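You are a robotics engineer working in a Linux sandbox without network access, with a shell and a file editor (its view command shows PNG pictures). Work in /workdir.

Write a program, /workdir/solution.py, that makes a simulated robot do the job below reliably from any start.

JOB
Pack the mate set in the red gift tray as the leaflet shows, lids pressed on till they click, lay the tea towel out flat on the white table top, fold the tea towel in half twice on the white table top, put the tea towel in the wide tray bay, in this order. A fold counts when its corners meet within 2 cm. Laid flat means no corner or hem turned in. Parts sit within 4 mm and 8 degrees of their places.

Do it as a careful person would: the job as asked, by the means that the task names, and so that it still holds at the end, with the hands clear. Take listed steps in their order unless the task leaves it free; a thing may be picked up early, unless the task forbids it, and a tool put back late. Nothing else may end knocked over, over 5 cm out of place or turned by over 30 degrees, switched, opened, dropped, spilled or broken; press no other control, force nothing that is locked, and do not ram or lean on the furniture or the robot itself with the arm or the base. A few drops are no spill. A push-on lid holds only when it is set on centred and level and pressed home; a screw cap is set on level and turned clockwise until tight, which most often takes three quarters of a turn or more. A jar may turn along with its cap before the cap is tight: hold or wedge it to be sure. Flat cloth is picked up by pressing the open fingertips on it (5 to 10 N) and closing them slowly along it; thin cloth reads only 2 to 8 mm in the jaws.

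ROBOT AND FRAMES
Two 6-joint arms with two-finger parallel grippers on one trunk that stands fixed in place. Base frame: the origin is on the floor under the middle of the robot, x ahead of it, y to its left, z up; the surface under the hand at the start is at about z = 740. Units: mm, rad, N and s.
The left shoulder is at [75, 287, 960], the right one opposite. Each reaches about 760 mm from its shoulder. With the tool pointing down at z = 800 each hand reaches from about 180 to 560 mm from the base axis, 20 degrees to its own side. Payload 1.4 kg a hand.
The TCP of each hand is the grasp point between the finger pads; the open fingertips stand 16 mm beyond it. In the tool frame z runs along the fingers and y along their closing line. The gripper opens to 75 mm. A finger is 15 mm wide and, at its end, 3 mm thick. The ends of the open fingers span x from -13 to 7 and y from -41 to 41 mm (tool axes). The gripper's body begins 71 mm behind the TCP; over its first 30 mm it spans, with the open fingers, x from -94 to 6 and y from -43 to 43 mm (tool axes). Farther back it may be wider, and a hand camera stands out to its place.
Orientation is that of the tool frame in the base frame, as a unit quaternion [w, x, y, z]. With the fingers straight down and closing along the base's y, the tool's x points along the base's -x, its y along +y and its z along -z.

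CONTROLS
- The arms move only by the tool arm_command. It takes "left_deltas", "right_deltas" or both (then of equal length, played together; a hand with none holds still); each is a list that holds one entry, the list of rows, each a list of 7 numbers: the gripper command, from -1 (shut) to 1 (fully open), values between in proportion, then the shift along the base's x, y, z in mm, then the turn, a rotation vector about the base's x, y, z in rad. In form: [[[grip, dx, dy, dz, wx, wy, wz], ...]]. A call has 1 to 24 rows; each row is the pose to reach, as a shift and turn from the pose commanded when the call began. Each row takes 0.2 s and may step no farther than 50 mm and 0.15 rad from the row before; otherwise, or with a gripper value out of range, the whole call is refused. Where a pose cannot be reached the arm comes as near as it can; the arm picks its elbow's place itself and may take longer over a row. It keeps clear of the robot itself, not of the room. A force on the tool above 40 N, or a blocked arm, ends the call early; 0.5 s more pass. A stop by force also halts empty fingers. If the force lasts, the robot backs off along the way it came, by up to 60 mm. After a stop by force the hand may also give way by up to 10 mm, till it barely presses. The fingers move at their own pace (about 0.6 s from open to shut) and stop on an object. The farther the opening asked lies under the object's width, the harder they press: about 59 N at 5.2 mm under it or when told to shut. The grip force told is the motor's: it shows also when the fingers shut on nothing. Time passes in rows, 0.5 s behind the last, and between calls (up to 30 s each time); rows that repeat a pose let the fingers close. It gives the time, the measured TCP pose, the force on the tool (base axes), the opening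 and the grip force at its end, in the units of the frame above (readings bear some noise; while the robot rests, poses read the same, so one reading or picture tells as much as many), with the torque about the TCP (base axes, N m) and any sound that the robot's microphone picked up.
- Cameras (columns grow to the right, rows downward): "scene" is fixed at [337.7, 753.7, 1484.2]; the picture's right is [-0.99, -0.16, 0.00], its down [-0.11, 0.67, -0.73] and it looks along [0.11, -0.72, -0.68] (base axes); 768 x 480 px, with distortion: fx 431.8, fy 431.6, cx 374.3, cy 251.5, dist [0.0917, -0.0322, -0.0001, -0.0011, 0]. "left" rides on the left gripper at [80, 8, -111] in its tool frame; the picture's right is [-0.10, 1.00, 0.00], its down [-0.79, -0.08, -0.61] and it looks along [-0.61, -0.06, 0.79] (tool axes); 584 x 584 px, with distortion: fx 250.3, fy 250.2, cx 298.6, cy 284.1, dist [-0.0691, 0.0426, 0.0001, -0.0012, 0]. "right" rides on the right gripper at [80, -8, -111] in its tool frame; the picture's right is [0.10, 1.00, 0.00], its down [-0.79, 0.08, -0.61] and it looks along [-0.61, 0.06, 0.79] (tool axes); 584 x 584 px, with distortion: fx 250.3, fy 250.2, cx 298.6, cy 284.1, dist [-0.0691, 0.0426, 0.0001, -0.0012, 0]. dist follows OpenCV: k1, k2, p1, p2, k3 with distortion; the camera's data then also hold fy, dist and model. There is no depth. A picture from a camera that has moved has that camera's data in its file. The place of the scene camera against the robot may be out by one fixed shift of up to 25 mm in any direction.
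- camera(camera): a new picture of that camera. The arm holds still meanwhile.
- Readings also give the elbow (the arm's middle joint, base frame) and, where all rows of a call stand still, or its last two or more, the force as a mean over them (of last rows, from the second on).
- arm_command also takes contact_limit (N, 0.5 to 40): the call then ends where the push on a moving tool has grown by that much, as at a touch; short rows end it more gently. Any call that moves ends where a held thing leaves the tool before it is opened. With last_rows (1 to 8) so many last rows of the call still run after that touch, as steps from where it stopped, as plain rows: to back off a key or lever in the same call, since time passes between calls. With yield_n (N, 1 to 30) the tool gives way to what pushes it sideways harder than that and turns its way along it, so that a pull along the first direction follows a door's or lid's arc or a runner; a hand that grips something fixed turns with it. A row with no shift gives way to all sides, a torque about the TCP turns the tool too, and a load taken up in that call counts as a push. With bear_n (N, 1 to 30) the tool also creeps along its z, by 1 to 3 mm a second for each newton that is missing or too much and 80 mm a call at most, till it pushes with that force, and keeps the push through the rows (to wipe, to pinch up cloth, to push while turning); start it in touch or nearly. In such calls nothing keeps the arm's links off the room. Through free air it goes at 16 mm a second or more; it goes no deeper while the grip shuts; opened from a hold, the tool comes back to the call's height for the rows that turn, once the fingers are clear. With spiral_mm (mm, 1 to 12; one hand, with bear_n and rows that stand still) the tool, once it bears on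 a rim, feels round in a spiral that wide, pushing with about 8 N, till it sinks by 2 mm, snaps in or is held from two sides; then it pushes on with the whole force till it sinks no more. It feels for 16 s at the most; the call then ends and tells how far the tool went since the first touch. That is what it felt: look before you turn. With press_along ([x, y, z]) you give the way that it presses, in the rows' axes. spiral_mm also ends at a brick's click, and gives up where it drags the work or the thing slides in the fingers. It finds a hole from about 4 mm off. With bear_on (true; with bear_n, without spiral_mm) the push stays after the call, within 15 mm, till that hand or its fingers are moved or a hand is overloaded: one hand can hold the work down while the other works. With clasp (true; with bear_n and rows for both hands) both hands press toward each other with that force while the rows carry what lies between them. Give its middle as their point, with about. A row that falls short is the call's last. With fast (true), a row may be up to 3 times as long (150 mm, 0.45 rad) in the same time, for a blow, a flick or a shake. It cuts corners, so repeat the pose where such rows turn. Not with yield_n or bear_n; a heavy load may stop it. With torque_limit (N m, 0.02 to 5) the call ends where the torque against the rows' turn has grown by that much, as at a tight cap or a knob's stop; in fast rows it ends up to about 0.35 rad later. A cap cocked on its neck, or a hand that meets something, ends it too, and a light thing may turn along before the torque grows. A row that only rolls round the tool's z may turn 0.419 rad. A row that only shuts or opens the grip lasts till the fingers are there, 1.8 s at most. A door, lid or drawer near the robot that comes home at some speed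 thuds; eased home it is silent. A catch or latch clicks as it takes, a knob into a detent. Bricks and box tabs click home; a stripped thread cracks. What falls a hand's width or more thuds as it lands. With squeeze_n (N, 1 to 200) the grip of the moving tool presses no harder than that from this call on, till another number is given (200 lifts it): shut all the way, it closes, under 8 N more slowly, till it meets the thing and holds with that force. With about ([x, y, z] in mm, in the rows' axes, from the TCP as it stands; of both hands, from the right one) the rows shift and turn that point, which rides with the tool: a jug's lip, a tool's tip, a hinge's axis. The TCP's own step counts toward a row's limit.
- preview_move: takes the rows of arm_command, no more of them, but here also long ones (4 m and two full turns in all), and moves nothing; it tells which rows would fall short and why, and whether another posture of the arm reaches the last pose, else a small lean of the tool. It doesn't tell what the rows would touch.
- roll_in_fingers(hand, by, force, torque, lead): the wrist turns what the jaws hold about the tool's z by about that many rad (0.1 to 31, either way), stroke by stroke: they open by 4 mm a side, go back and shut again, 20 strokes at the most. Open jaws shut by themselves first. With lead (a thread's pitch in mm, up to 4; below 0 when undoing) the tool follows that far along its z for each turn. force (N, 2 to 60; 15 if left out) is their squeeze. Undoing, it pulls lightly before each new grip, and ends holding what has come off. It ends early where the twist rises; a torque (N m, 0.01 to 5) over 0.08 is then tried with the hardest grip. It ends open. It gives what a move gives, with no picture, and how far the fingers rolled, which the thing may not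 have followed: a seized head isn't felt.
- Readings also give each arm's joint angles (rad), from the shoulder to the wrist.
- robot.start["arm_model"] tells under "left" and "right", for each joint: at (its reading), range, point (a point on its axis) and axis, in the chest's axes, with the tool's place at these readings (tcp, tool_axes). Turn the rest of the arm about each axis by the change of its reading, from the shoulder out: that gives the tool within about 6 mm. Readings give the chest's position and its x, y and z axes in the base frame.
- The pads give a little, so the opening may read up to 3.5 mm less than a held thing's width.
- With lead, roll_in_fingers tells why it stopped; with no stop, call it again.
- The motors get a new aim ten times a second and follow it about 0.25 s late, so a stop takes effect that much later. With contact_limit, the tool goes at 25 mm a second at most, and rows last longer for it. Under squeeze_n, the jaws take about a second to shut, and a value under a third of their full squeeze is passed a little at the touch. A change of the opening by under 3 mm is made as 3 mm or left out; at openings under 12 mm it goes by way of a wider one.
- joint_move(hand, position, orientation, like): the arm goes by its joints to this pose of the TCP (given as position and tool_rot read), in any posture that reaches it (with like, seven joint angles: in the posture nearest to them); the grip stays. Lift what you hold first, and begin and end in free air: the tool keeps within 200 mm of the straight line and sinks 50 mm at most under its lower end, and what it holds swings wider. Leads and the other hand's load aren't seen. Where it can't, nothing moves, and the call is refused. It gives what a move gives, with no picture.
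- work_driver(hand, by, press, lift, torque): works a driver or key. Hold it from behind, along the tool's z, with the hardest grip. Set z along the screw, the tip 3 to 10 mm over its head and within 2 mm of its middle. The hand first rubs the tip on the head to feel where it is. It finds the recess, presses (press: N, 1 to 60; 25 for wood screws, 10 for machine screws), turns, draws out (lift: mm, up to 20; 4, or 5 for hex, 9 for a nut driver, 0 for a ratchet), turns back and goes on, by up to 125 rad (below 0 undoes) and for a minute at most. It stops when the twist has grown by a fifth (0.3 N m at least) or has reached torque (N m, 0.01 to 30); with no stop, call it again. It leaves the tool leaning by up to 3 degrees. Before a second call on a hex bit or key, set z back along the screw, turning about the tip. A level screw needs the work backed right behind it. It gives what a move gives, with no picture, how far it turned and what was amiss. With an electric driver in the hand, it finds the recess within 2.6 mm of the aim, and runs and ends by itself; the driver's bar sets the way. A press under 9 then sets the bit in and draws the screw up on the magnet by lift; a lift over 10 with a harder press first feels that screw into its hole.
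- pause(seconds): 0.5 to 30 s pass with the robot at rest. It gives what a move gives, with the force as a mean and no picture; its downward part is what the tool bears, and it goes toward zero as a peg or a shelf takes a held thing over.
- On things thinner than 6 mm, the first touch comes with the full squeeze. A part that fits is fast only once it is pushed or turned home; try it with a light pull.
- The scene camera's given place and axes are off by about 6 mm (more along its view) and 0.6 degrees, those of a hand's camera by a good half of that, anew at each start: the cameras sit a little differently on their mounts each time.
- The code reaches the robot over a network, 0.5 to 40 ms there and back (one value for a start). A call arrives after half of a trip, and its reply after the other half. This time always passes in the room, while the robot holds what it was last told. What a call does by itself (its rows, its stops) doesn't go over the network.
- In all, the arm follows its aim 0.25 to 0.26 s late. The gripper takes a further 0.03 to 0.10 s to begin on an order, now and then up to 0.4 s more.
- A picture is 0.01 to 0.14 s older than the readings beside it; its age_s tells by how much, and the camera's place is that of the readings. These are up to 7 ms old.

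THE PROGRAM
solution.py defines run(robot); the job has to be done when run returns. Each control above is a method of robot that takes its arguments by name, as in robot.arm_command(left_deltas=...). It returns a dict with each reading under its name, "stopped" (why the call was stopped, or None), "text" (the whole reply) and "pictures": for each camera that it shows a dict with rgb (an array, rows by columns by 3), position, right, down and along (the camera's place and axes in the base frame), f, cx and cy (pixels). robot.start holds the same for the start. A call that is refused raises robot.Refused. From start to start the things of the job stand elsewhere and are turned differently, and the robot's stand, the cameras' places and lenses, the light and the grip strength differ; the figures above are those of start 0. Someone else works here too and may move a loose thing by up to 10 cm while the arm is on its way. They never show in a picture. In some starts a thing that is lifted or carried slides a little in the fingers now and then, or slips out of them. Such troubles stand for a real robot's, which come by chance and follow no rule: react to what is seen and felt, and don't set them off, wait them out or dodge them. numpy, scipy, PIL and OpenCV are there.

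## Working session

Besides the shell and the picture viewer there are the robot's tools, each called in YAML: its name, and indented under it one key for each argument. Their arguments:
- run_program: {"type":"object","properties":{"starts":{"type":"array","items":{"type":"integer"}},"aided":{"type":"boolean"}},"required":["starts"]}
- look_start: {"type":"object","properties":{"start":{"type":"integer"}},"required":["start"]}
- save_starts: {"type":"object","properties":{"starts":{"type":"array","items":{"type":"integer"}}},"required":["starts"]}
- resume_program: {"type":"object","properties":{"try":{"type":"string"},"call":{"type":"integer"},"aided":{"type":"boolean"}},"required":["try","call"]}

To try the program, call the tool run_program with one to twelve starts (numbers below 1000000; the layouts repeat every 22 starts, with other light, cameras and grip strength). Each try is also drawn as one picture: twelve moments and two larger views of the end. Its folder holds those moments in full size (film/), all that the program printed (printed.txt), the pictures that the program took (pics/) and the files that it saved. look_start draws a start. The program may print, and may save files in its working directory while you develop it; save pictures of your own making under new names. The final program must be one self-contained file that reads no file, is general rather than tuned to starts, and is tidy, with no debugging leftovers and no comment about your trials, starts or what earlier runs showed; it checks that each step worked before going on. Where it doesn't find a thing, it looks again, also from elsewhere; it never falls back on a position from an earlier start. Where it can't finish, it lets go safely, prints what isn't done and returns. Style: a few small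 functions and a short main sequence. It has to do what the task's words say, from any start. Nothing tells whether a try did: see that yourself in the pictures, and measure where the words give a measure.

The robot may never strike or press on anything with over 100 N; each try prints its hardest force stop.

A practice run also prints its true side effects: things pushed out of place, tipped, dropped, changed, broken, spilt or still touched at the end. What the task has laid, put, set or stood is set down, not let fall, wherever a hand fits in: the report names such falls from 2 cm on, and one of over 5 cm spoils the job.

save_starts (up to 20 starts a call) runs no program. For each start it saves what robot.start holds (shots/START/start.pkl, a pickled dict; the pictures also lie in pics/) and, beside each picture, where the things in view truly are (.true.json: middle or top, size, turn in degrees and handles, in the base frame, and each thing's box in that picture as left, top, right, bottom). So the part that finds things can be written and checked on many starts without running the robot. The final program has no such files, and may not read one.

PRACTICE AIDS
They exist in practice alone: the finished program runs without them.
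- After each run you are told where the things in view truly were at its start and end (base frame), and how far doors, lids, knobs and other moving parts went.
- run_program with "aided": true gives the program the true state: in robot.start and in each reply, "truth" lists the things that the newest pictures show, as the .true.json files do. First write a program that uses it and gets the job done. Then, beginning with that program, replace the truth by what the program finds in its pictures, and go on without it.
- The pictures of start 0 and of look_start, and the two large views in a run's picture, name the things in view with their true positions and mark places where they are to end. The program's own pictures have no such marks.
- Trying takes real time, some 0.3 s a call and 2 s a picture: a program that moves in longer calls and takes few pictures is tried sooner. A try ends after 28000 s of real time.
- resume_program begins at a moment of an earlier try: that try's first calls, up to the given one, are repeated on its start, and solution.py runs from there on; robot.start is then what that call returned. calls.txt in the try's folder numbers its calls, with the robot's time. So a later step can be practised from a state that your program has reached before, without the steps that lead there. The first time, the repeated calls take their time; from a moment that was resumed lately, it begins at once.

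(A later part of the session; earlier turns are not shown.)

run_program:
  starts: [1,2,3,4,5,6,8,9,10,11,13,14]
  aided: true

```text
start 1: the program ran to its end; ended at 241 s after 185 calls; force stops 0; side effects: none; picture: runs/050_start1/film.png
truly, at the start (base frame, mm): green yerba tin middle [655.0, -244.0, 787.0], turned -5.0 degrees; pink sugar tin middle [600.0, -325.0, 789.0], turned -90.0 degrees; orange coffee tin middle [634.0, -424.0, 789.0], turned -105.0 degrees; wooden mate cup middle [594.0, -520.0, 785.0], turned 111.0 degrees; steel drinking straw middle [517.0, -459.0, 770.0], turned -90.0 degrees; green tin lid middle [518.0, -165.0, 754.0], turned -90.0 degrees; pink tin lid middle [518.0, -245.0, 754.0], turned -90.0 degrees; orange tin lid middle [518.0, -325.0, 754.0], turned -90.0 degrees; tea towel middle [335.0, 210.0, 766.0], its own corners [[324.0, 186.0, 741.0], [463.0, 234.0, 741.0], [404.0, 150.0, 759.0], [213.0, 160.0, 741.0]], 16% lying open; white table top top [520.0, -40.0, 740.0], turned -90.0 degrees; wide tray bay top [310.0, -251.0, 745.0], turned -90.0 degrees; red gift tray middle [310.0, -340.0, 757.0], turned -90.0 degrees; mate set board middle [560.0, -340.0, 758.0], turned -90.0 degrees
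truly, at the end (base frame, mm): green yerba tin middle [406.0, -422.0, 788.0], turned -29.0 degrees; pink sugar tin middle [405.0, -507.0, 788.0], turned -131.0 degrees; orange coffee tin middle [314.0, -422.0, 788.0], turned -137.0 degrees; wooden mate cup middle [315.0, -506.0, 784.0], turned 79.0 degrees; steel drinking straw middle [220.0, -463.0, 769.0], turned -90.0 degrees; green tin lid middle [406.0, -422.0, 831.0], turned -122.0 degrees; pink tin lid middle [405.0, -507.0, 831.0], turned -130.0 degrees; orange tin lid middle [314.0, -422.0, 831.0], turned -114.0 degrees; tea towel middle [335.0, 210.0, 766.0], its own corners [[324.0, 186.0, 741.0], [463.0, 234.0, 741.0], [404.0, 150.0, 759.0], [213.0, 160.0, 741.0]], 16% lying open; white table top top [520.0, -40.0, 740.0], turned -90.0 degrees; wide tray bay top [310.0, -251.0, 745.0], turned -90.0 degrees; red gift tray middle [310.0, -340.0, 757.0], turned -90.0 degrees; mate set board middle [560.0, -340.0, 758.0], turned -90.0 degrees

start 2: the program ran to its end; ended at 246 s after 185 calls; force stops 0; side effects: none; picture: runs/050_start2/film.png
truly, at the start (base frame, mm): green yerba tin middle [600.0, -245.0, 789.0], turned -90.0 degrees; pink sugar tin middle [617.0, -336.0, 789.0], turned -146.0 degrees; orange coffee tin middle [602.0, -134.0, 789.0], turned 124.0 degrees; wooden mate cup middle [633.0, -499.0, 785.0], turned -156.0 degrees; steel drinking straw middle [518.0, -459.0, 770.0], turned -90.0 degrees; green tin lid middle [518.0, -165.0, 754.0], turned -90.0 degrees; pink tin lid middle [518.0, -245.0, 754.0], turned -90.0 degrees; orange tin lid middle [518.0, -325.0, 754.0], turned -90.0 degrees; tea towel middle [377.0, 155.0, 764.0], its own corners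 [[360.0, 144.0, 741.0], [520.0, 132.0, 741.0], [421.0, 77.0, 741.0], [236.0, 141.0, 741.0]], 18% lying open; white table top top [520.0, -40.0, 740.0], turned -90.0 degrees; wide tray bay top [310.0, -251.0, 745.0], turned -90.0 degrees; red gift tray middle [310.0, -340.0, 757.0], turned -90.0 degrees; mate set board middle [560.0, -340.0, 758.0], turned -90.0 degrees; mate set leaflet middle [736.0, 167.0, 873.0], turned -82.0 degrees
truly, at the end (base frame, mm): green yerba tin middle [404.0, -422.0, 788.0], turned -114.0 degrees; pink sugar tin middle [405.0, -507.0, 788.0], turned 173.0 degrees; orange coffee tin middle [315.0, -423.0, 788.0], turned 60.0 degrees; wooden mate cup middle [314.0, -507.0, 784.0], turned -124.0 degrees; steel drinking straw middle [219.0, -463.0, 769.0], turned -90.0 degrees; green tin lid middle [404.0, -422.0, 831.0], turned -138.0 degrees; pink tin lid middle [405.0, -507.0, 831.0], turned -138.0 degrees; orange tin lid middle [315.0, -423.0, 831.0], turned -113.0 degrees; tea towel middle [377.0, 155.0, 764.0], its own corners [[360.0, 144.0, 741.0], [520.0, 132.0, 741.0], [421.0, 77.0, 741.0], [236.0, 141.0, 741.0]], 18% lying open; white table top top [520.0, -40.0, 740.0], turned -90.0 degrees; wide tray bay top [310.0, -251.0, 745.0], turned -90.0 degrees; red gift tray middle [310.0, -340.0, 757.0], turned -90.0 degrees; mate set board middle [560.0, -340.0, 758.0], turned -90.0 degrees

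start 3: the program ran to its end; ended at 262 s after 200 calls; force stops 0; side effects: none; picture: runs/050_start3/film.png
truly, at the start (base frame, mm): green yerba tin middle [656.0, -364.0, 787.0], turned 65.0 degrees; pink sugar tin middle [577.0, -576.0, 789.0], turned 74.0 degrees; orange coffee tin middle [618.0, -161.0, 787.0], turned 132.0 degrees; wooden mate cup middle [600.0, -465.0, 785.0], turned -90.0 degrees; steel drinking straw middle [517.0, -510.0, 770.0], turned -90.0 degrees; green tin lid middle [518.0, -215.0, 754.0], turned -90.0 degrees; pink tin lid middle [518.0, -295.0, 754.0], turned -90.0 degrees; orange tin lid middle [518.0, -375.0, 754.0], turned -90.0 degrees; tea towel middle [360.0, 95.0, 769.0], its own corners [[335.0, 73.0, 741.0], [496.0, 90.0, 741.0], [413.0, 27.0, 782.0], [222.0, 47.0, 741.0]], 17% lying open; white table top top [520.0, -90.0, 740.0], turned -90.0 degrees; wide tray bay top [310.0, -301.0, 745.0], turned -90.0 degrees; red gift tray middle [310.0, -390.0, 757.0], turned -90.0 degrees; mate set board middle [560.0, -390.0, 758.0], turned -90.0 degrees
truly, at the end (base frame, mm): green yerba tin middle [376.0, -505.0, 788.0], turned 43.0 degrees; pink sugar tin middle [373.0, -589.0, 788.0], turned 47.0 degrees; orange coffee tin middle [286.0, -501.0, 788.0], turned 63.0 degrees; wooden mate cup middle [282.0, -585.0, 784.0], turned -129.0 degrees; steel drinking straw middle [189.0, -537.0, 769.0], turned -93.0 degrees; green tin lid middle [376.0, -505.0, 831.0], turned -132.0 degrees; pink tin lid middle [373.0, -589.0, 831.0], turned -133.0 degrees; orange tin lid middle [286.0, -501.0, 831.0], turned -111.0 degrees; tea towel middle [360.0, 95.0, 769.0], its own corners [[335.0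, 73.0, 741.0], [496.0, 90.0, 741.0], [413.0, 27.0, 782.0], [222.0, 47.0, 741.0]], 17% lying open; white table top top [520.0, -90.0, 740.0], turned -90.0 degrees; wide tray bay top [288.0, -331.0, 745.0], turned -93.0 degrees; red gift tray middle [285.0, -420.0, 757.0], turned -93.0 degrees; mate set board middle [558.0, -391.0, 758.0], turned -90.0 degrees

start 4: the program ran to its end; ended at 340 s after 252 calls; force stops 0; side effects: none; picture: runs/050_start4/film.png
truly, at the start (base frame, mm): green yerba tin middle [592.0, -232.0, 789.0], turned -16.0 degrees; pink sugar tin middle [566.0, -465.0, 789.0], turned 86.0 degrees; orange coffee tin middle [628.0, -91.0, 789.0], turned 49.0 degrees; wooden mate cup middle [636.0, -323.0, 785.0], turned -68.0 degrees; steel drinking straw middle [515.0, -420.0, 770.0], turned -90.0 degrees; green tin lid middle [516.0, -125.0, 754.0], turned -90.0 degrees; pink tin lid middle [516.0, -205.0, 754.0], turned -90.0 degrees; orange tin lid middle [516.0, -285.0, 754.0], turned -90.0 degrees; tea towel middle [365.0, 202.0, 764.0], its own corners [[334.0, 200.0, 741.0], [498.0, 203.0, 741.0], [412.0, 131.0, 741.0], [206.0, 194.0, 741.0]], 19% lying open; white table top top [520.0, 10.0, 740.0], turned -90.0 degrees; wide tray bay top [310.0, -201.0, 745.0], turned -90.0 degrees; red gift tray middle [310.0, -290.0, 757.0], turned -90.0 degrees; mate set board middle [558.0, -300.0, 758.0], turned -90.0 degrees; mate set leaflet middle [697.0, 200.0, 873.0], turned -76.0 degrees
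truly, at the end (base frame, mm): green yerba tin middle [372.0, -399.0, 788.0], turned -31.0 degrees; pink sugar tin middle [369.0, -484.0, 788.0], turned 68.0 degrees; orange coffee tin middle [281.0, -398.0, 788.0], turned -20.0 degrees; wooden mate cup middle [703.0, -270.0, 766.0], turned -79.0 degrees; steel drinking straw middle [515.0, -420.0, 770.0], turned -90.0 degrees; green tin lid middle [372.0, -399.0, 831.0], turned -121.0 degrees; pink tin lid middle [369.0, -484.0, 831.0], turned -132.0 degrees; orange tin lid middle [281.0, -398.0, 831.0], turned -109.0 degrees; tea towel middle [365.0, 202.0, 764.0], its own corners [[334.0, 200.0, 741.0], [498.0, 203.0, 741.0], [412.0, 131.0, 741.0], [206.0, 194.0, 741.0]], 19% lying open; white table top top [520.0, 10.0, 740.0], turned -90.0 degrees; wide tray bay top [280.0, -227.0, 745.0], turned -91.0 degrees; red gift tray middle [278.0, -316.0, 757.0], turned -91.0 degrees; mate set board middle [558.0, -300.0, 758.0], turned -90.0 degrees
Not done: the cup cup is not packed.

start 5: the program ran to its end; ended at 242 s after 179 calls; force stops 0; side effects: none; picture: runs/050_start5/film.png
truly, at the start (base frame, mm): green yerba tin middle [632.0, -253.0, 789.0], turned -157.0 degrees; pink sugar tin middle [595.0, -361.0, 789.0], turned -1.0 degrees; orange coffee tin middle [600.0, -169.0, 789.0], turned -90.0 degrees; wooden mate cup middle [570.0, -456.0, 785.0], turned -109.0 degrees; steel drinking straw middle [516.0, -464.0, 770.0], turned -90.0 degrees; green tin lid middle [518.0, -169.0, 754.0], turned -90.0 degrees; pink tin lid middle [517.0, -249.0, 754.0], turned -90.0 degrees; orange tin lid middle [517.0, -329.0, 754.0], turned -90.0 degrees; tea towel middle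 [332.0, 164.0, 763.0], its own corners [[307.0, 150.0, 741.0], [471.0, 162.0, 741.0], [387.0, 92.0, 770.0], [204.0, 137.0, 741.0]], 18% lying open; white table top top [520.0, -40.0, 740.0], turned -90.0 degrees; wide tray bay top [310.0, -251.0, 745.0], turned -90.0 degrees; red gift tray middle [310.0, -340.0, 757.0], turned -90.0 degrees; mate set board middle [559.0, -344.0, 758.0], turned -90.0 degrees
truly, at the end (base frame, mm): green yerba tin middle [405.0, -423.0, 788.0], turned 180.0 degrees; pink sugar tin middle [404.0, -506.0, 788.0], turned -42.0 degrees; orange coffee tin middle [314.0, -422.0, 788.0], turned -135.0 degrees; wooden mate cup middle [314.0, -505.0, 784.0], turned -135.0 degrees; steel drinking straw middle [220.0, -462.0, 769.0], turned -90.0 degrees; green tin lid middle [405.0, -423.0, 831.0], turned -129.0 degrees; pink tin lid middle [404.0, -506.0, 831.0], turned -130.0 degrees; orange tin lid middle [314.0, -422.0, 831.0], turned -114.0 degrees; tea towel middle [332.0, 164.0, 763.0], its own corners [[307.0, 150.0, 741.0], [471.0, 162.0, 741.0], [387.0, 92.0, 770.0], [204.0, 137.0, 741.0]], 18% lying open; white table top top [520.0, -40.0, 740.0], turned -90.0 degrees; wide tray bay top [310.0, -251.0, 745.0], turned -90.0 degrees; red gift tray middle [310.0, -340.0, 757.0], turned -90.0 degrees; mate set board middle [559.0, -344.0, 758.0], turned -90.0 degrees

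start 6: the program ran to its end; ended at 310 s after 260 calls; force stops 0; side effects: none; picture: runs/050_start6/film.png
truly, at the start (base frame, mm): green yerba tin middle [600.0, -245.0, 789.0], turned -90.0 degrees; pink sugar tin middle [632.0, -364.0, 789.0], turned 147.0 degrees; orange coffee tin middle [600.0, -165.0, 789.0], turned -90.0 degrees; wooden mate cup middle [637.0, -480.0, 785.0], turned -118.0 degrees; steel drinking straw middle [518.0, -459.0, 770.0], turned -90.0 degrees; green tin lid middle [518.0, -165.0, 754.0], turned -90.0 degrees; pink tin lid middle [518.0, -245.0, 754.0], turned -90.0 degrees; orange tin lid middle [518.0, -325.0, 754.0], turned -90.0 degrees; tea towel middle [408.0, 182.0, 765.0], its own corners [[392.0, 166.0, 741.0], [545.0, 198.0, 741.0], [468.0, 118.0, 756.0], [273.0, 133.0, 741.0]], 18% lying open; white table top top [520.0, -40.0, 740.0], turned -90.0 degrees; wide tray bay top [310.0, -251.0, 745.0], turned -90.0 degrees; red gift tray middle [310.0, -340.0, 757.0], turned -90.0 degrees; mate set board middle [560.0, -340.0, 758.0], turned -90.0 degrees
truly, at the end (base frame, mm): green yerba tin middle [405.0, -423.0, 788.0], turned -137.0 degrees; pink sugar tin middle [406.0, -505.0, 788.0], turned 105.0 degrees; orange coffee tin middle [315.0, -422.0, 788.0], turned -128.0 degrees; wooden mate cup middle [314.0, -507.0, 784.0], turned -78.0 degrees; steel drinking straw middle [220.0, -461.0, 769.0], turned -90.0 degrees; green tin lid middle [405.0, -423.0, 831.0], turned -130.0 degrees; pink tin lid middle [406.0, -505.0, 831.0], turned -133.0 degrees; orange tin lid middle [315.0, -422.0, 831.0], turned -113.0 degrees; tea towel middle [408.0, 182.0, 765.0], its own corners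 [[392.0, 166.0, 741.0], [545.0, 198.0, 741.0], [468.0, 118.0, 756.0], [273.0, 133.0, 741.0]], 18% lying open; white table top top [520.0, -40.0, 740.0], turned -90.0 degrees; wide tray bay top [310.0, -251.0, 745.0], turned -90.0 degrees; red gift tray middle [310.0, -340.0, 757.0], turned -90.0 degrees; mate set board middle [560.0, -340.0, 758.0], turned -90.0 degrees

start 8: the program ran to its end; ended at 314 s after 257 calls; force stops 0; side effects: none; picture: runs/050_start8/film.png
truly, at the start (base frame, mm): green yerba tin middle [600.0, -295.0, 789.0], turned -90.0 degrees; pink sugar tin middle [652.0, -375.0, 787.0], turned 88.0 degrees; orange coffee tin middle [633.0, -177.0, 789.0], turned 21.0 degrees; wooden mate cup middle [585.0, -514.0, 785.0], turned 179.0 degrees; steel drinking straw middle [517.0, -509.0, 770.0], turned -90.0 degrees; green tin lid middle [511.0, -178.0, 754.0], turned 0.0 degrees; pink tin lid middle [518.0, -295.0, 754.0], turned -90.0 degrees; orange tin lid middle [518.0, -375.0, 754.0], turned -90.0 degrees; tea towel middle [377.0, 111.0, 766.0], its own corners [[368.0, 85.0, 741.0], [513.0, 118.0, 741.0], [435.0, 43.0, 762.0], [239.0, 62.0, 741.0]], 17% lying open; white table top top [520.0, -90.0, 740.0], turned -90.0 degrees; wide tray bay top [310.0, -301.0, 745.0], turned -90.0 degrees; red gift tray middle [310.0, -390.0, 757.0], turned -90.0 degrees; mate set board middle [560.0, -390.0, 758.0], turned -90.0 degrees
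truly, at the end (base frame, mm): green yerba tin middle [405.0, -472.0, 788.0], turned -113.0 degrees; pink sugar tin middle [405.0, -556.0, 788.0], turned 96.0 degrees; orange coffee tin middle [316.0, -472.0, 788.0], turned -35.0 degrees; wooden mate cup middle [314.0, -556.0, 784.0], turned 147.0 degrees; steel drinking straw middle [219.0, -513.0, 769.0], turned -91.0 degrees; green tin lid middle [405.0, -472.0, 831.0], turned -41.0 degrees; pink tin lid middle [405.0, -556.0, 831.0], turned -130.0 degrees; orange tin lid middle [316.0, -472.0, 831.0], turned -113.0 degrees; tea towel middle [377.0, 111.0, 766.0], its own corners [[368.0, 85.0, 741.0], [513.0, 118.0, 741.0], [435.0, 43.0, 762.0], [239.0, 62.0, 741.0]], 17% lying open; white table top top [520.0, -90.0, 740.0], turned -90.0 degrees; wide tray bay top [310.0, -301.0, 745.0], turned -90.0 degrees; red gift tray middle [310.0, -390.0, 757.0], turned -90.0 degrees; mate set board middle [560.0, -390.0, 758.0], turned -90.0 degrees

start 9: the program ran to its end; ended at 250 s after 179 calls; force stops 0; side effects: none; picture: runs/050_start9/film.png
truly, at the start (base frame, mm): green yerba tin middle [596.0, -503.0, 789.0], turned -16.0 degrees; pink sugar tin middle [600.0, -325.0, 789.0], turned -90.0 degrees; orange coffee tin middle [607.0, -113.0, 787.0], turned -124.0 degrees; wooden mate cup middle [627.0, -405.0, 785.0], turned -103.0 degrees; steel drinking straw middle [517.0, -460.0, 770.0], turned -90.0 degrees; green tin lid middle [518.0, -165.0, 754.0], turned -90.0 degrees; pink tin lid middle [613.0, -246.0, 754.0], turned 74.0 degrees; orange tin lid middle [518.0, -325.0, 754.0], turned -90.0 degrees; tea towel middle [350.0, 132.0, 766.0], its own corners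 [[326.0, 122.0, 741.0], [482.0, 113.0, 741.0], [385.0, 41.0, 741.0], [212.0, 101.0, 741.0]], 19% lying open; white table top top [520.0, -40.0, 740.0], turned -90.0 degrees; wide tray bay top [310.0, -251.0, 745.0], turned -90.0 degrees; red gift tray middle [310.0, -340.0, 757.0], turned -90.0 degrees; mate set board middle [560.0, -340.0, 758.0], turned -90.0 degrees
truly, at the end (base frame, mm): green yerba tin middle [404.0, -422.0, 788.0], turned -16.0 degrees; pink sugar tin middle [404.0, -506.0, 788.0], turned -129.0 degrees; orange coffee tin middle [314.0, -422.0, 788.0], turned 169.0 degrees; wooden mate cup middle [315.0, -507.0, 784.0], turned -151.0 degrees; steel drinking straw middle [220.0, -463.0, 769.0], turned -91.0 degrees; green tin lid middle [404.0, -422.0, 831.0], turned -120.0 degrees; pink tin lid middle [404.0, -506.0, 831.0], turned 34.0 degrees; orange tin lid middle [314.0, -422.0, 831.0], turned -110.0 degrees; tea towel middle [350.0, 132.0, 766.0], its own corners [[326.0, 122.0, 741.0], [482.0, 113.0, 741.0], [385.0, 41.0, 741.0], [212.0, 101.0, 741.0]], 19% lying open; white table top top [520.0, -40.0, 740.0], turned -90.0 degrees; wide tray bay top [310.0, -251.0, 745.0], turned -90.0 degrees; red gift tray middle [310.0, -340.0, 757.0], turned -90.0 degrees; mate set board middle [560.0, -340.0, 758.0], turned -90.0 degrees

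start 10: the program ran to its end; ended at 411 s after 337 calls; force stops 0; side effects: none; picture: runs/050_start10/film.png
truly, at the start (base frame, mm): green yerba tin middle [600.0, -295.0, 789.0], turned -90.0 degrees; pink sugar tin middle [632.0, -442.0, 789.0], turned 76.0 degrees; orange coffee tin middle [624.0, -193.0, 789.0], turned 11.0 degrees; wooden mate cup middle [653.0, -540.0, 783.0], turned -80.0 degrees; steel drinking straw middle [517.0, -509.0, 770.0], turned -90.0 degrees; green tin lid middle [518.0, -215.0, 754.0], turned -90.0 degrees; pink tin lid middle [518.0, -295.0, 754.0], turned -90.0 degrees; orange tin lid middle [518.0, -375.0, 754.0], turned -90.0 degrees; tea towel middle [400.0, 82.0, 764.0], its own corners [[393.0, 62.0, 741.0], [519.0, 151.0, 741.0], [489.0, 43.0, 741.0], [286.0, 1.0, 741.0]], 18% lying open; white table top top [520.0, -90.0, 740.0], turned -90.0 degrees; wide tray bay top [310.0, -301.0, 745.0], turned -90.0 degrees; red gift tray middle [310.0, -390.0, 757.0], turned -90.0 degrees; mate set leaflet middle [693.0, 92.0, 873.0], turned -104.0 degrees; mate set board middle [560.0, -390.0, 758.0], turned -90.0 degrees
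truly, at the end (base frame, mm): green yerba tin middle [405.0, -472.0, 788.0], turned -114.0 degrees; pink sugar tin middle [404.0, -556.0, 788.0], turned 35.0 degrees; orange coffee tin middle [315.0, -471.0, 788.0], turned -36.0 degrees; wooden mate cup middle [316.0, -557.0, 784.0], turned -64.0 degrees; steel drinking straw middle [220.0, -514.0, 769.0], turned -90.0 degrees; green tin lid middle [405.0, -472.0, 831.0], turned -131.0 degrees; pink tin lid middle [404.0, -556.0, 831.0], turned -136.0 degrees; orange tin lid middle [315.0, -471.0, 831.0], turned -111.0 degrees; tea towel middle [400.0, 82.0, 764.0], its own corners [[393.0, 62.0, 741.0], [519.0, 151.0, 741.0], [489.0, 43.0, 741.0], [286.0, 1.0, 741.0]], 18% lying open; white table top top [520.0, -90.0, 740.0], turned -90.0 degrees; wide tray bay top [310.0, -301.0, 745.0], turned -90.0 degrees; red gift tray middle [310.0, -390.0, 757.0], turned -90.0 degrees; mate set board middle [560.0, -390.0, 758.0], turned -90.0 degrees

start 11: the program ran to its end; ended at 242 s after 183 calls; force stops 0; side effects: none; picture: runs/050_start11/film.png
truly, at the start (base frame, mm): green yerba tin middle [595.0, -453.0, 789.0], turned -136.0 degrees; pink sugar tin middle [600.0, -275.0, 789.0], turned -90.0 degrees; orange coffee tin middle [618.0, -90.0, 789.0], turned 9.0 degrees; wooden mate cup middle [600.0, -365.0, 785.0], turned -90.0 degrees; steel drinking straw middle [517.0, -409.0, 770.0], turned -90.0 degrees; green tin lid middle [518.0, -115.0, 754.0], turned -90.0 degrees; pink tin lid middle [548.0, -199.0, 754.0], turned 1.0 degrees; orange tin lid middle [637.0, -188.0, 754.0], turned 23.0 degrees; tea towel middle [351.0, 199.0, 766.0], its own corners [[323.0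, 185.0, 741.0], [486.0, 197.0, 741.0], [399.0, 121.0, 755.0], [180.0, 215.0, 741.0]], 19% lying open; white table top top [520.0, 10.0, 740.0], turned -90.0 degrees; wide tray bay top [310.0, -201.0, 745.0], turned -90.0 degrees; red gift tray middle [310.0, -290.0, 757.0], turned -90.0 degrees; mate set board middle [560.0, -290.0, 758.0], turned -90.0 degrees
truly, at the end (base frame, mm): green yerba tin middle [404.0, -372.0, 788.0], turned -136.0 degrees; pink sugar tin middle [405.0, -457.0, 788.0], turned -130.0 degrees; orange coffee tin middle [315.0, -371.0, 788.0], turned -63.0 degrees; wooden mate cup middle [314.0, -456.0, 784.0], turned -131.0 degrees; steel drinking straw middle [220.0, -412.0, 769.0], turned -91.0 degrees; green tin lid middle [404.0, -372.0, 831.0], turned -127.0 degrees; pink tin lid middle [405.0, -457.0, 831.0], turned -42.0 degrees; orange tin lid middle [315.0, -371.0, 831.0], turned -31.0 degrees; tea towel middle [351.0, 199.0, 766.0], its own corners [[323.0, 185.0, 741.0], [486.0, 197.0, 741.0], [399.0, 121.0, 755.0], [180.0, 215.0, 741.0]], 19% lying open; wide tray bay top [310.0, -201.0, 745.0], turned -90.0 degrees; red gift tray middle [310.0, -290.0, 757.0], turned -90.0 degrees; mate set board middle [560.0, -290.0, 758.0], turned -90.0 degrees

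start 13: the program ran to its end; ended at 241 s after 182 calls; force stops 0; side effects: none; picture: runs/050_start13/film.png
truly, at the start (base frame, mm): green yerba tin middle [600.0, -295.0, 789.0], turned -90.0 degrees; pink sugar tin middle [631.0, -385.0, 789.0], turned -131.0 degrees; orange coffee tin middle [600.0, -215.0, 789.0], turned -90.0 degrees; wooden mate cup middle [606.0, -536.0, 785.0], turned 92.0 degrees; steel drinking straw middle [518.0, -509.0, 770.0], turned -90.0 degrees; green tin lid middle [518.0, -215.0, 754.0], turned -90.0 degrees; pink tin lid middle [518.0, -295.0, 754.0], turned -90.0 degrees; orange tin lid middle [528.0, -364.0, 754.0], turned 89.0 degrees; tea towel middle [346.0, 151.0, 764.0], its own corners [[333.0, 128.0, 741.0], [477.0, 197.0, 741.0], [418.0, 103.0, 750.0], [231.0, 78.0, 741.0]], 18% lying open; white table top top [520.0, -90.0, 740.0], turned -90.0 degrees; wide tray bay top [310.0, -301.0, 745.0], turned -90.0 degrees; red gift tray middle [310.0, -390.0, 757.0], turned -90.0 degrees; mate set board middle [560.0, -390.0, 758.0], turned -90.0 degrees
truly, at the end (base frame, mm): green yerba tin middle [405.0, -471.0, 788.0], turned -121.0 degrees; pink sugar tin middle [405.0, -557.0, 788.0], turned -179.0 degrees; orange coffee tin middle [315.0, -471.0, 788.0], turned -129.0 degrees; wooden mate cup middle [316.0, -556.0, 784.0], turned 134.0 degrees; steel drinking straw middle [221.0, -514.0, 769.0], turned -90.0 degrees; green tin lid middle [405.0, -471.0, 831.0], turned -131.0 degrees; pink tin lid middle [405.0, -557.0, 831.0], turned -95.0 degrees; orange tin lid middle [315.0, -471.0, 831.0], turned 68.0 degrees; tea towel middle [346.0, 151.0, 764.0], its own corners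 [[333.0, 128.0, 741.0], [477.0, 197.0, 741.0], [418.0, 103.0, 750.0], [231.0, 78.0, 741.0]], 18% lying open; white table top top [520.0, -90.0, 740.0], turned -90.0 degrees; wide tray bay top [310.0, -301.0, 745.0], turned -90.0 degrees; red gift tray middle [310.0, -390.0, 757.0], turned -90.0 degrees; mate set board middle [559.0, -390.0, 758.0], turned -90.0 degrees

start 14: the program ran to its end; ended at 234 s after 180 calls; force stops 0; side effects: none; picture: runs/050_start14/film.png
truly, at the start (base frame, mm): green yerba tin middle [600.0, -295.0, 789.0], turned -90.0 degrees; pink sugar tin middle [600.0, -375.0, 789.0], turned -90.0 degrees; orange coffee tin middle [623.0, -177.0, 789.0], turned 111.0 degrees; wooden mate cup middle [622.0, -505.0, 785.0], turned 90.0 degrees; steel drinking straw middle [518.0, -509.0, 770.0], turned -90.0 degrees; green tin lid middle [518.0, -215.0, 754.0], turned -90.0 degrees; pink tin lid middle [518.0, -295.0, 754.0], turned -90.0 degrees; orange tin lid middle [518.0, -375.0, 754.0], turned -90.0 degrees; tea towel middle [384.0, 158.0, 764.0], its own corners [[360.0, 144.0, 741.0], [515.0, 209.0, 741.0], [450.0, 127.0, 741.0], [225.0, 108.0, 741.0]], 20% lying open; white table top top [520.0, -90.0, 740.0], turned -90.0 degrees; wide tray bay top [310.0, -301.0, 745.0], turned -90.0 degrees; red gift tray middle [310.0, -390.0, 757.0], turned -90.0 degrees; mate set board middle [560.0, -390.0, 758.0], turned -90.0 degrees; mate set leaflet middle [728.0, 95.0, 873.0], turned -85.0 degrees
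truly, at the end (base frame, mm): green yerba tin middle [405.0, -472.0, 788.0], turned -90.0 degrees; pink sugar tin middle [405.0, -556.0, 788.0], turned -120.0 degrees; orange coffee tin middle [315.0, -471.0, 788.0], turned 64.0 degrees; wooden mate cup middle [315.0, -555.0, 784.0], turned 49.0 degrees; steel drinking straw middle [220.0, -512.0, 769.0], turned -90.0 degrees; green tin lid middle [405.0, -472.0, 831.0], turned -132.0 degrees; pink tin lid middle [405.0, -556.0, 831.0], turned -131.0 degrees; orange tin lid middle [315.0, -471.0, 831.0], turned -106.0 degrees; tea towel middle [384.0, 158.0, 764.0], its own corners [[360.0, 144.0, 741.0], [515.0, 209.0, 741.0], [450.0, 127.0, 741.0], [225.0, 108.0, 741.0]], 20% lying open; white table top top [520.0, -90.0, 740.0], turned -90.0 degrees; wide tray bay top [310.0, -301.0, 745.0], turned -90.0 degrees; red gift tray middle [310.0, -390.0, 757.0], turned -90.0 degrees; mate set board middle [560.0, -390.0, 758.0], turned -90.0 degrees
```

```bash
cd /workdir; for s in 3 4 6 8 10; do echo == $s; awk '/^  t[0-9]/{t=$1} /^(DONE|RESULT|Trace|short|.*>>)/{print t, substr($0,1,130)}' runs/050_start$s/log.txt | grep -v "snap'\]" | sed 's/np.float[0-9]*//g'; done; grep -h FINAL runs/050_*/log.txt | awk '{print}' | sed 's/.*TRUE//; s/tray.*//' | sort | uniq -c | sort -k1nr | awk '$0 ~ /[2-9]\./' | head -20
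```

```text
== 3
t57.9 short 0.02247201539876187
t62.5 DONE ('tin', 'green') TRUE [-1.   1.  -0.5] tilt 0 tray [310.0, -390.0] -90.0
t79.3 short 0.9766126058068494
t83.7 DONE ('tin', 'pink') TRUE [ 0.  -1.  -0.5] tilt 0 tray [310.0, -390.0] -90.0
t106.6 short -1.1594911259234095
t110.5 DONE ('tin', 'orange') TRUE [ 1.   0.  -0.5] tilt 0 tray [310.0, -390.0] -90.0
t130.8 short -9.7776141990513
t135.4 DONE ('lid', 'green') TRUE [0. 1. 0.] tilt 0 tray [310.0, -390.0] -90.0
t153.4 short -8.478126363313322
t157.5 DONE ('lid', 'pink') TRUE [0. 0. 0.] tilt 0 tray [310.0, -390.0] -90.0
t189.9 short -2.73884205824163
t197.4 short -4.631884360845675
t201.5 DONE ('lid', 'orange') TRUE [-0.3 -1.1  0. ] tilt 0 tray [285.0, -420.0] -93.0
t220.5 short -1.5033859271023857
t224.7 DONE ('cup', 'cup') TRUE [-0.7 -1.   0.5] tilt 0 tray [285.0, -420.0] -93.0
t254.6 DONE straw [ 0.4  0.4 -2.1] [0.59, 0.73] TRUE [-0.3 -0.7  0. ] tilt 9 tray [285.0, -420.0] -93.0
== 4
t57.5 short 2.2833703557157605
t61.6 DONE ('tin', 'green') TRUE [ 1.   1.  -0.5] tilt 0 tray [310.0, -290.0] -90.0
t79.6 short 0.8226905793812875
t83.8 DONE ('tin', 'pink') TRUE [ 1.   0.  -0.5] tilt 0 tray [310.0, -290.0] -90.0
t105.2 short -0.9036545107775282
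t109.3 DONE ('tin', 'orange') TRUE [-1.   0.  -0.5] tilt 0 tray [310.0, -290.0] -90.0
t128.8 short -6.76932179126004
t133.0 DONE ('lid', 'green') TRUE [ 0. -1.  0.] tilt 0 tray [310.0, -290.0] -90.0
t150.7 short -7.418590100623305
t154.9 DONE ('lid', 'pink') TRUE [1. 0. 0.] tilt 0 tray [310.0, -290.0] -90.0
t187.3 short -5.162948627897663
t194.6 short -6.550671259045316
t202.0 short -9.963984606249255
t210.5 short -7.491819759396435
t211.8 RESULT not home ('lid', 'orange') 53.3
t240.0 short -5.17780887764286
t244.2 DONE ('lid', 'orange') TRUE [ 0.6 -0.1  0. ] tilt 0 tray [278.0, -316.0] -91.0
t334.9 RESULT NOT DONE the cup cup is not packed
== 6
t58.8 short 1.0447873823262626
t62.9 DONE ('tin', 'green') TRUE [-1.   1.  -0.5] tilt 0 tray [310.0, -340.0] -90.0
t83.0 short -0.8790774762413776
t86.9 DONE ('tin', 'pink') TRUE [-1.  -1.  -0.5] tilt 0 tray [310.0, -340.0] -90.0
t109.9 short -1.0918437213407515
t114.1 DONE ('tin', 'orange') TRUE [ 0.   0.  -0.5] tilt 0 tray [310.0, -340.0] -90.0
t133.0 short -6.847286065632488
t137.2 DONE ('lid', 'green') TRUE [0. 1. 0.] tilt 0 tray [310.0, -340.0] -90.0
t157.5     >> ['right hand out of reach, approached as far as the arm can: row 1 (row 1: joint 4 at its end (1 is at the shoul']
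t157.5 short 10.543350540270126
t158.2     >> ['right hand out of reach, approached as far as the arm can: row 1 (row 1: joint 4 at its end (1 is at the shoul']
t167.0     >> ['right hand out of reach, approached as far as the arm can: row 1 (row 1: joint 4 at its end (1 is at the shoul']
t167.0 short 10.274312332897125
t167.7     >> ['right hand out of reach, approached as far as the arm can: row 1 (row 1: joint 4 at its end (1 is at the shoul']
t176.3     >> ['right hand out of reach, approached as far as the arm can: row 1 (row 1: joint 4 at its end (1 is at the shoul']
t176.3 short 8.363286184632216
t177.0     >> ['right hand out of reach, approached as far as the arm can: row 1 (row 1: joint 4 at its end (1 is at the shoul']
t185.7     >> ['right hand out of reach, approached as far as the arm can: row 1 (row 1: joint 4 at its end (1 is at the shoul']
t185.7 short 8.951939511018509
t186.6     >> ['right hand out of reach, approached as far as the arm can: row 1 (row 1: joint 4 at its end (1 is at the shoul']
t195.2     >> ['right hand out of reach, approached as far as the arm can: row 1 (row 1: joint 4 at its end (1 is at the shoul']
t195.2 short 9.14052262374662
t195.9     >> ['right hand out of reach, approached as far as the arm can: row 1 (row 1: joint 4 at its end (1 is at the shoul']
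t195.9 RESULT not home ('lid', 'pink') 54.4
t223.2 short -9.558615958547534
t227.4 DONE ('lid', 'pink') TRUE [-1. -1.  0.] tilt 0 tray [310.0, -340.0] -90.0
t248.6 short -6.763726352607478
t252.7 DONE ('lid', 'orange') TRUE [0. 0. 0.] tilt 0 tray [310.0, -340.0] -90.0
t270.9 short -0.8241237303512889
t275.1 DONE ('cup', 'cup') TRUE [1.  1.  0.5] tilt 0 tray [310.0, -340.0] -90.0
t302.5 DONE straw [ 1.6  0.6 -1.4] [0.57, 0.66] TRUE [ 0.  -1.6  0. ] tilt 9 tray [310.0, -340.0] -90.0
== 8
t59.3 short 2.652481000813168
t63.5 DONE ('tin', 'green') TRUE [ 0.   0.  -0.5] tilt 0 tray [310.0, -390.0] -90.0
t83.5 short -0.37823192198845845
t87.7 DONE ('tin', 'pink') TRUE [ 0.   1.  -0.5] tilt 0 tray [310.0, -390.0] -90.0
t107.7 short -1.0898167149989604
t111.9 DONE ('tin', 'orange') TRUE [-1.   0.  -0.5] tilt 0 tray [310.0, -390.0] -90.0
t132.0 short -10.76370188695114
t136.2 DONE ('lid', 'green') TRUE [0. 0. 0.] tilt 0 tray [310.0, -390.0] -90.0
t157.6     >> ['right hand out of reach, approached as far as the arm can: row 1 (row 1: joint 4 at its end (1 is at the shoul']
t157.6 short 8.935925048203899
t158.3     >> ['right hand out of reach, approached as far as the arm can: row 1 (row 1: joint 4 at its end (1 is at the shoul']
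t167.5     >> ['right hand out of reach, approached as far as the arm can: row 1 (row 1: joint 4 at its end (1 is at the shoul']
t167.5 short 8.634518581422412
t168.2     >> ['right hand out of reach, approached as far as the arm can: row 1 (row 1: joint 4 at its end (1 is at the shoul']
t177.5     >> ['right hand out of reach, approached as far as the arm can: row 1 (row 1: joint 4 at its end (1 is at the shoul']
t177.5 short 8.903478750219051
t178.2     >> ['right hand out of reach, approached as far as the arm can: row 1 (row 1: joint 4 at its end (1 is at the shoul']
t187.3     >> ['right hand out of reach, approached as far as the arm can: row 1 (row 1: joint 4 at its end (1 is at the shoul']
t187.3 short 8.185493407025888
t188.0     >> ['right hand out of reach, approached as far as the arm can: row 1 (row 1: joint 4 at its end (1 is at the shoul']
t197.9     >> ['right hand out of reach, approached as far as the arm can: row 1 (row 1: joint 4 at its end (1 is at the shoul']
t197.9 short 8.649987235131448
t198.8     >> ['right hand out of reach, approached as far as the arm can: row 1 (row 1: joint 4 at its end (1 is at the shoul']
t198.8 RESULT not home ('lid', 'pink') 55.0
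t226.5 short -9.572783487027323
t230.7 DONE ('lid', 'pink') TRUE [0. 0. 0.] tilt 0 tray [310.0, -390.0] -90.0
t248.4 short -4.475991705467095
t252.6 DONE ('lid', 'orange') TRUE [-1.  0.  0.] tilt 0 tray [310.0, -390.0] -90.0
t274.3 short -1.6993594921354997
t278.5 DONE ('cup', 'cup') TRUE [1.  0.  0.5] tilt 0 tray [310.0, -390.0] -90.0
t306.4 DONE straw [-0.8  1.3 -1.7] [0.56, 0.59] TRUE [1.  0.4 0. ] tilt 6 tray [310.0, -390.0] -90.0
== 10
t61.5 short 2.3505905944774668
t65.8 DONE ('tin', 'green') TRUE [ 1.   0.  -0.5] tilt 0 tray [310.0, -390.0] -90.0
t85.3 short 0.8781121212842891
t89.6 DONE ('tin', 'pink') TRUE [ 0.   0.  -0.5] tilt 0 tray [310.0, -390.0] -90.0
t110.7 short -0.8309995705836855
t115.0 DONE ('tin', 'orange') TRUE [ 0.  -1.  -0.5] tilt 0 tray [310.0, -390.0] -90.0
t136.4 short -11.98900793908922
t140.9 DONE ('lid', 'green') TRUE [0. 0. 0.] tilt 0 tray [310.0, -390.0] -90.0
t164.9     >> ['right hand out of reach, approached as far as the arm can: row 2 (row 2: joint 4 at its end (1 is at the shoul']
t164.9 short 13.956845334300283
t165.8     >> ['right hand out of reach, approached as far as the arm can: row 1 (row 1: joint 4 at its end (1 is at the shoul']
t175.4     >> ['right hand out of reach, approached as far as the arm can: row 2 (row 2: joint 4 at its end (1 is at the shoul']
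t175.4 short 18.875688359391575
t176.2     >> ['right hand out of reach, approached as far as the arm can: row 1 (row 1: joint 4 at its end (1 is at the shoul']
t185.9     >> ['right hand out of reach, approached as far as the arm can: row 2 (row 2: joint 4 at its end (1 is at the shoul']
t185.9 short 19.870040610095543
t186.6     >> ['right hand out of reach, approached as far as the arm can: row 1 (row 1: joint 4 at its end (1 is at the shoul']
t196.2     >> ['right hand out of reach, approached as far as the arm can: row 2 (row 2: joint 4 at its end (1 is at the shoul']
t196.2 short 17.964505609301796
t197.0     >> ['right hand out of reach, approached as far as the arm can: row 1 (row 1: joint 4 at its end (1 is at the shoul']
t206.7     >> ['right hand out of reach, approached as far as the arm can: row 2 (row 2: joint 4 at its end (1 is at the shoul']
t206.7 short 20.78534870876183
t207.4     >> ['right hand out of reach, approached as far as the arm can: row 1 (row 1: joint 4 at its end (1 is at the shoul']
t207.4 RESULT not home ('lid', 'pink') 54.9
t240.2     >> ['right hand out of reach, approached as far as the arm can: row 2 (row 2: joint 4 at its end (1 is at the shoul']
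t240.2 short 17.14108788149781
t240.9     >> ['right hand out of reach, approached as far as the arm can: row 1 (row 1: joint 4 at its end (1 is at the shoul']
t250.4     >> ['right hand out of reach, approached as far as the arm can: row 2 (row 2: joint 4 at its end (1 is at the shoul']
t250.4 short 17.804027350077945
t251.2     >> ['right hand out of reach, approached as far as the arm can: row 1 (row 1: joint 4 at its end (1 is at the shoul']
t260.7     >> ['right hand out of reach, approached as far as the arm can: row 2 (row 2: joint 4 at its end (1 is at the shoul']
t260.7 short 17.305502332646938
t261.4     >> ['right hand out of reach, approached as far as the arm can: row 1 (row 1: joint 4 at its end (1 is at the shoul']
t270.9     >> ['right hand out of reach, approached as far as the arm can: row 1 (row 1: joint 4 at its end (1 is at the shoul']
t270.9 short 14.03778908132972
t271.7     >> ['right hand out of reach, approached as far as the arm can: row 1 (row 1: joint 4 at its end (1 is at the shoul']
t281.6     >> ['right hand out of reach, approached as far as the arm can: row 2 (row 2: joint 4 at its end (1 is at the shoul']
t281.6 short 17.09212742997704
t282.3     >> ['right hand out of reach, approached as far as the arm can: row 1 (row 1: joint 4 at its end (1 is at the shoul']
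t282.3 RESULT not home ('lid', 'pink') 54.4
t319.4 short -12.165290283698596
t323.6 DONE ('lid', 'pink') TRUE [1. 0. 0.] tilt 0 tray [310.0, -390.0] -90.0
t343.1 short -5.424168170470693
t347.3 DONE ('lid', 'orange') TRUE [ 0. -1.  0.] tilt 0 tray [310.0, -390.0] -90.0
t373.0 short -1.6009178048637978
t377.3 DONE ('cup', 'cup') TRUE [-1.   1.   0.5] tilt 0 tray [310.0, -390.0] -90.0
t404.0 DONE straw [-1.3  0.4 -0.9] [0.6, 0.69] TRUE [0.  1.4 0. ] tilt 9 tray [310.0, -390.0] -90.0
      1  [-329.1  -17.    -1. ] tilt 9 
      1  [-422.9 -212.1   18.5] tilt 90 
```

```bash
cd /workdir; awk '/^  t[0-9]/{t=substr($1,2)+0} t>154 && t<188' runs/050_start4/log.txt | cut -c1-200; echo ....; awk '/^  t[0-9]/{t=substr($1,2)+0} t>244 && t<275' runs/050_start4/log.txt | cut -c1-220; echo ....;  awk '/^  t[0-9]/{t=substr($1,2)+0} t>160 && t<167' runs/050_start10/log.txt | cut -c1-200; grep -i "force\|slip\|thud\|left the" runs/050_start4/calls.txt | head
```

```text
  t154.9 r327 r n4 [ 399.6 -453.2  896.2] e [-0.6 -0.2 -4.9] [ 0.1  0.6 -0.1] F [-0.7  0.4 -0.8] op 67.7  
PIC 48 right done lid pink
DONE ('lid', 'pink') TRUE [1. 0. 0.] tilt 0 tray [310.0, -290.0] -90.0
  t158.1 r332 r n12 [ 496.7 -285.6  806.6] e [2.1 1.6 7. ] [-0.2 -0.7 -0.4] F [ 0.2 -0.7  1.4] op 71.5  
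PIC 49 right hover lid orange
look_for {('lid', 'orange'): array([ 515.1, -281.6,  745.5]), ('cup', 'cup'): None}
  t159.4 r334 r n3 [ 512.1 -282.2  787.5] e [-4.2 -0.9 -2.1] [0.  0.5 0.2] F [-4.6 -0.5  0.5] op 71.5  
  t160.3 r335 r n2 [ 512.1 -282.2  787.5] e [ 1.3 -1.  -0.5] [-0.2 -0.1  0.1] F [-4.5 -1.5  0.3] op 71.5  
PIC 50 right at lid orange
look_for {('lid', 'orange'): array([ 515. , -281.6,  745.2])}
  t161.7 r339 r n3 [ 511.7 -281.8  766.2] e [ 5.7 -0.1  5.2] [-0.5 -1.3 -0.4] F [4.3 0.6 5. ] op 71.5  
  t162.6 r341 r n2 [ 511.7 -281.8  766.2] e [ 2.8 -2.   4.6] [-0.4 -0.9 -0.5] F [1.6 1.2 6.3] op 71.5  
  t163.5 r343 r n2 [ 511.7 -281.8  766.2] e [ 2.1 -0.1  4.9] [-0.3 -0.6 -0. ] F [-5.1 -0.2  4.7] op 71.8  
  t164.4 r344 r n2 [ 511.7 -281.8  766.2] e [ 2.7 -1.5  4. ] [-0.4 -0.7 -0.2] F [-6.1 -1.2  8.4] op 71.5  
PIC 51 right at lid orange
look_for {('lid', 'orange'): array([ 514.9, -281.2,  743.3])}
  t165.5 r348 r n2 [ 511.5 -281.7  764.3] e [ 3.4 -0.4  5.6] [-0.4 -0.8 -0. ] F [-4.2 -1.  10.1] op 71.5  
  t166.4 r349 r n2 [ 511.5 -281.7  764.3] e [ 3.9 -1.8  5.2] [-0.4 -0.8 -0.2] F [-2.6 -0.1 10.7] op 71.5  
  t167.3 r351 r n2 [ 511.5 -281.7  764.3] e [ 3.9 -0.1  4.9] [-0.3 -0.9 -0. ] F [-2.9  0.  12.1] op 71.5  
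  t168.2 r352 r n2 [ 511.5 -281.7  764.3] e [ 3.5 -1.9  4.4] [-0.3 -0.7 -0.1] F [-8.6  0.  13.3] op 71.5  
  t170.0 r356 r n5 [ 514.9 -283.6  768.6] e [ 1.2 -5.4  0.2] [-0.7 -0.1 -0.3] F [-1.7 -1.  14.4] op 53.5  
PIC 52 right shut lid orange
in_hand [ 0.3  0.3 26.8] [0.4 0.3 1.4] [-0.1 -0.3 -0. ] 0.96
  t173.3 r365 r n13 [ 316.1 -372.8  877.8] e [ -7.8  22.3 -40. ] [ 7.7 -0.9  1.6] F [4.4 2.6 1.5] op 53.5  
  t174.4 r368 r n3 [ 316.1 -372.8  877.8] e [-22.1  -3.3  -1.1] [-1.4  5.8 -0.3] F [-0.5  0.3 -1.8] op 53.5  
  t175.5 r370 r n3 [ 316.1 -372.8  877.8] e [ 0.1 -2.4  2.2] [-0.4 -0.1  0.2] F [ 0.   0.2 -1.5] op 53.5  
PIC 53 right over lid orange
in_hand [ 3.5 -1.3 24.4] [ 3.3 -1.5 -2.4] [  2.1 -10.    0.1] 0.55
tray_in [ 309.8 -294.3  739.7] [-4.5  5.2  3.8] 0.17
  t176.9 r374 r n3 [ 316.3 -375.3  930. ] e [-0.3  0.1 -2.1] [ 0.   0.4 -0. ] F [ 0.7  1.  -2.6] op 53.5  
  t178.5 r377 r n5 [ 240.  -290.3 1030. ] e [-1.4 -4.8  0.7] [-0.1 -0.3 -0.6] F [ 1.2 -1.4  0.6] op 53.5  
PIC 54 right over lid orange
  t181.0 r383 r n9 [ 285.9 -396.6  877.8] e [2.4 2.7 0.6] [-0.1 -0.1 -0. ] F [1.4 0.3 1.6] op 53.5  
PIC 55 right over lid orange
in_hand [ 0.3  0.2 26.7] [ 0.  -0.  -0.1] [ 0.1 -0.5  0. ] 0.68
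tray_in [ 276.6 -317.   739.4] [-0.4 -0.4 -1.3] 0.81
miss [ -8.3  -4.7 -14.4] TRUE [ -7.4  -4.1 -31. ] tilt 3 tray [278.0, -316.0] -91.0
  t182.5 r389 r n3 [ 280.1 -398.7  863.8] e [-2.1  1.   0.5] [0.3 0.4 0.1] F [ 3.5 -0.5 -0.1] op 53.5  
PIC 56 right over lid orange
in_hand [ 0.3  0.2 26.6] [ 0.  -0.  -0.2] [ 0.1 -0.5  0. ] 0.74
tray_in [ 276.8 -316.9  739.5] [-0.6 -0.3 -1.4] 0.87
miss [ 2.2 -0.9 -0. ] TRUE [  2.6  -1.1 -16. ] tilt 3 tray [278.0, -316.0] -91.0
  t183.8 r394 r n2 [ 280.2 -398.3  864.2] e [-0.2  0.   0.5] [-0.1  0.  -0.1] F [ 0.5  0.  -1. ] op 53.5  
PIC 57 right over lid orange
in_hand [ 0.5  0.6 26.5] [ 0.2  0.3 -0.3] [-0.  -0.2 -0. ] 0.67
tray_in [ 277.5 -316.   739.2] [-0.6 -0.2 -1.3] 0.84
miss [ 1.1  0.9 -0.4] TRUE [  1.6   0.9 -17. ] tilt 2 tray [278.0, -316.0] -91.0
  t187.3 r403 r n13 [ 281.3 -397.3  849.9] e [12.   0.1 -5.1] [ 0.5 -2.5 -0.4] F [ 1.3 -0.4 24.2] op 53.3  
short -5.162948627897663
....
  t244.2 r543 r n4 [ 278.2 -397.6  893.8] e [-2.   1.5 -0. ] [-0.1 -0.2  0. ] F [ 0.5  0.6 -1.6] op 67.7  
PIC 72 right done lid orange
DONE ('lid', 'orange') TRUE [ 0.6 -0.1  0. ] tilt 0 tray [278.0, -316.0] -91.0
  t247.4 r548 r n13 [ 606.9 -318.3  870.1] e [ 2.7 -0.7  0.7] [-0.1 -0.1 -0.3] F [-2.  -0.1  0.5] op 71.8  
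PIC 73 right hover cup cup
look_for {('cup', 'cup'): array([ 695.6, -265.1,  734.2])}
  t250.9 r555 r n6 [ 654.7 -272.   858.2] e [-2.  -1.3 -4.2] [0.  0.4 0.2] F [ 0.4 -0.2  1.4] op 71.8  
PIC 74 right hover cup cup
look_for {('cup', 'cup'): None}
  t254.0 r562 r n4 [ 653.  -273.5  853.6] e [-0.3  0.4  0.3] [0.1 0.1 0. ] F [-0.8 -0.9  1.3] op 71.8  
  t255.3 r563 r n4 [ 652.7 -273.1  908.9] e [ 2.6 -0.1  4. ] [-0.1 -0.6 -0. ] F [-9.7  0.3 -2.1] op 71.8  
  t257.2 r566 r n7 [ 409.1 -229.7  970. ] e [-1.   1.9  3.2] [ 0.3 -0.2  0.3] F [2.6 0.4 1.3] op 71.8  
PIC 75 right hover cup cup
look_for {('cup', 'cup'): None}
  t260.8 r573 r n6 [ 404.1 -419.6  970. ] e [-0.6  2.3 -1.3] [ 0.1  0.1 -0.3] F [-2.5  1.3 -0.4] op 71.8  
PIC 76 right hover cup cup
look_for {('cup', 'cup'): None}
  t263.9 r580 r n4 [ 366.7 -318.6 1030. ] e [ 1.8 -0.8  0.6] [ 0.   0.3 -0.2] F [ 1.1  0.5 -0.9] op 71.8  
PIC 77 right hover cup cup
look_for {('cup', 'cup'): array([ 695.3, -270.6,  737.3])}
  t269.1 r590 r n13 [ 653.9 -272.   861.3] e [-2.4 -3.2 -2.9] [ 0.  -0.  -0.2] F [-0.8 -0.2  0.6] op 71.8  
PIC 78 right hover cup cup
look_for {('cup', 'cup'): None}
  t272.4 r598 r n4 [ 651.5 -275.6  858.2] e [-0.2  0.7 -0.2] [ 0.1  0.  -0.1] F [-0.7 -0.3  1. ] op 71.8  
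  t273.7 r601 r n4 [ 651.3 -274.9  913. ] e [ 1.9  0.3 -2.5] [-0.1 -0.2 -0. ] F [-3.9  0.8 -1.3] op 71.8  
....
  t161.7 r335 r n5 [ 405.1 -560.1  858.5] e [-1.1  0.7  3.6] [-0.1 -0.3  0.2] F [-4.7  3.7 -1. ] op 54.9  
PIC 47 right over lid pink
in_hand [-6.1 -0.8 19.6] [ 0.2 -0.2  0.1] [-0.  0. -0.] 0.36
tray_in [ 309.9 -392.1  736.3] [-1.1  0.1 -0.6] 0.86
miss [-4.6  5.7 -5.5] TRUE [ -4.   4. -21.] tilt 5 tray [310.0, -390.0] -90.0
  t163.6 r340 r n5 [ 405.  -557.5  856.8] e [ 0.1 -0.4 -3.7] [ 0.1  0.3 -0.1] F [ 5.4 -5.1  0.9] op 54.9  
PIC 48 right over lid pink
in_hand [-6.3 -0.4 19.6] [0.1 0.1 0.1] [0.  0.1 0. ] 0.34
tray_in [ 311.6 -391.8  736.7] [-1.3  0.2 -0.5] 0.81
miss [-3.1  5.2  4.1] TRUE [ -3.   3. -12.] tilt 5 tray [310.0, -390.0] -90.0
  t164.9 r345 r n13 [ 407.2 -556.9  843.6] e [-14.4   9.5  13.9] [-6.6 -8.9 -0.3] F [-4.3  3.  -0.9] op 54.9  
    >> ['right hand out of reach, approached as far as the arm can: row 2 (row 2: joint 4 at its end (1 is at the shoul']
short 13.956845334300283
  t165.8 r346 r n4 [ 392.9 -547.4  857.5] e [-4.9  4.3  1.2] [0.7 0.9 0.1] F [-1.4  0.8 -1. ] op 54.9  
    >> ['right hand out of reach, approached as far as the arm can: row 1 (row 1: joint 4 at its end (1 is at the shoul']
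  t166.7 r348 r n2 [ 388.  -543.1  865.4] e [-4.4  3.5 -0.8] [ 0.5  0.7 -0. ] F [ 4.  -3.  -0.3] op 54.9  
PIC 49 right over lid pink
in_hand [-6.2 -0.7 19.3] [ 0.2 -0.2 -0.1] [-0.1 -0.  -0. ] 0.33
tray_in [ 311.3 -390.1  746.2] [ 1.3 -0.2 -0.6] 0.83
miss [ 18.8 -17.1  -4.9] TRUE [ 19. -15. -23.] tilt 10 tray [310.0, -390.0] -90.0
```

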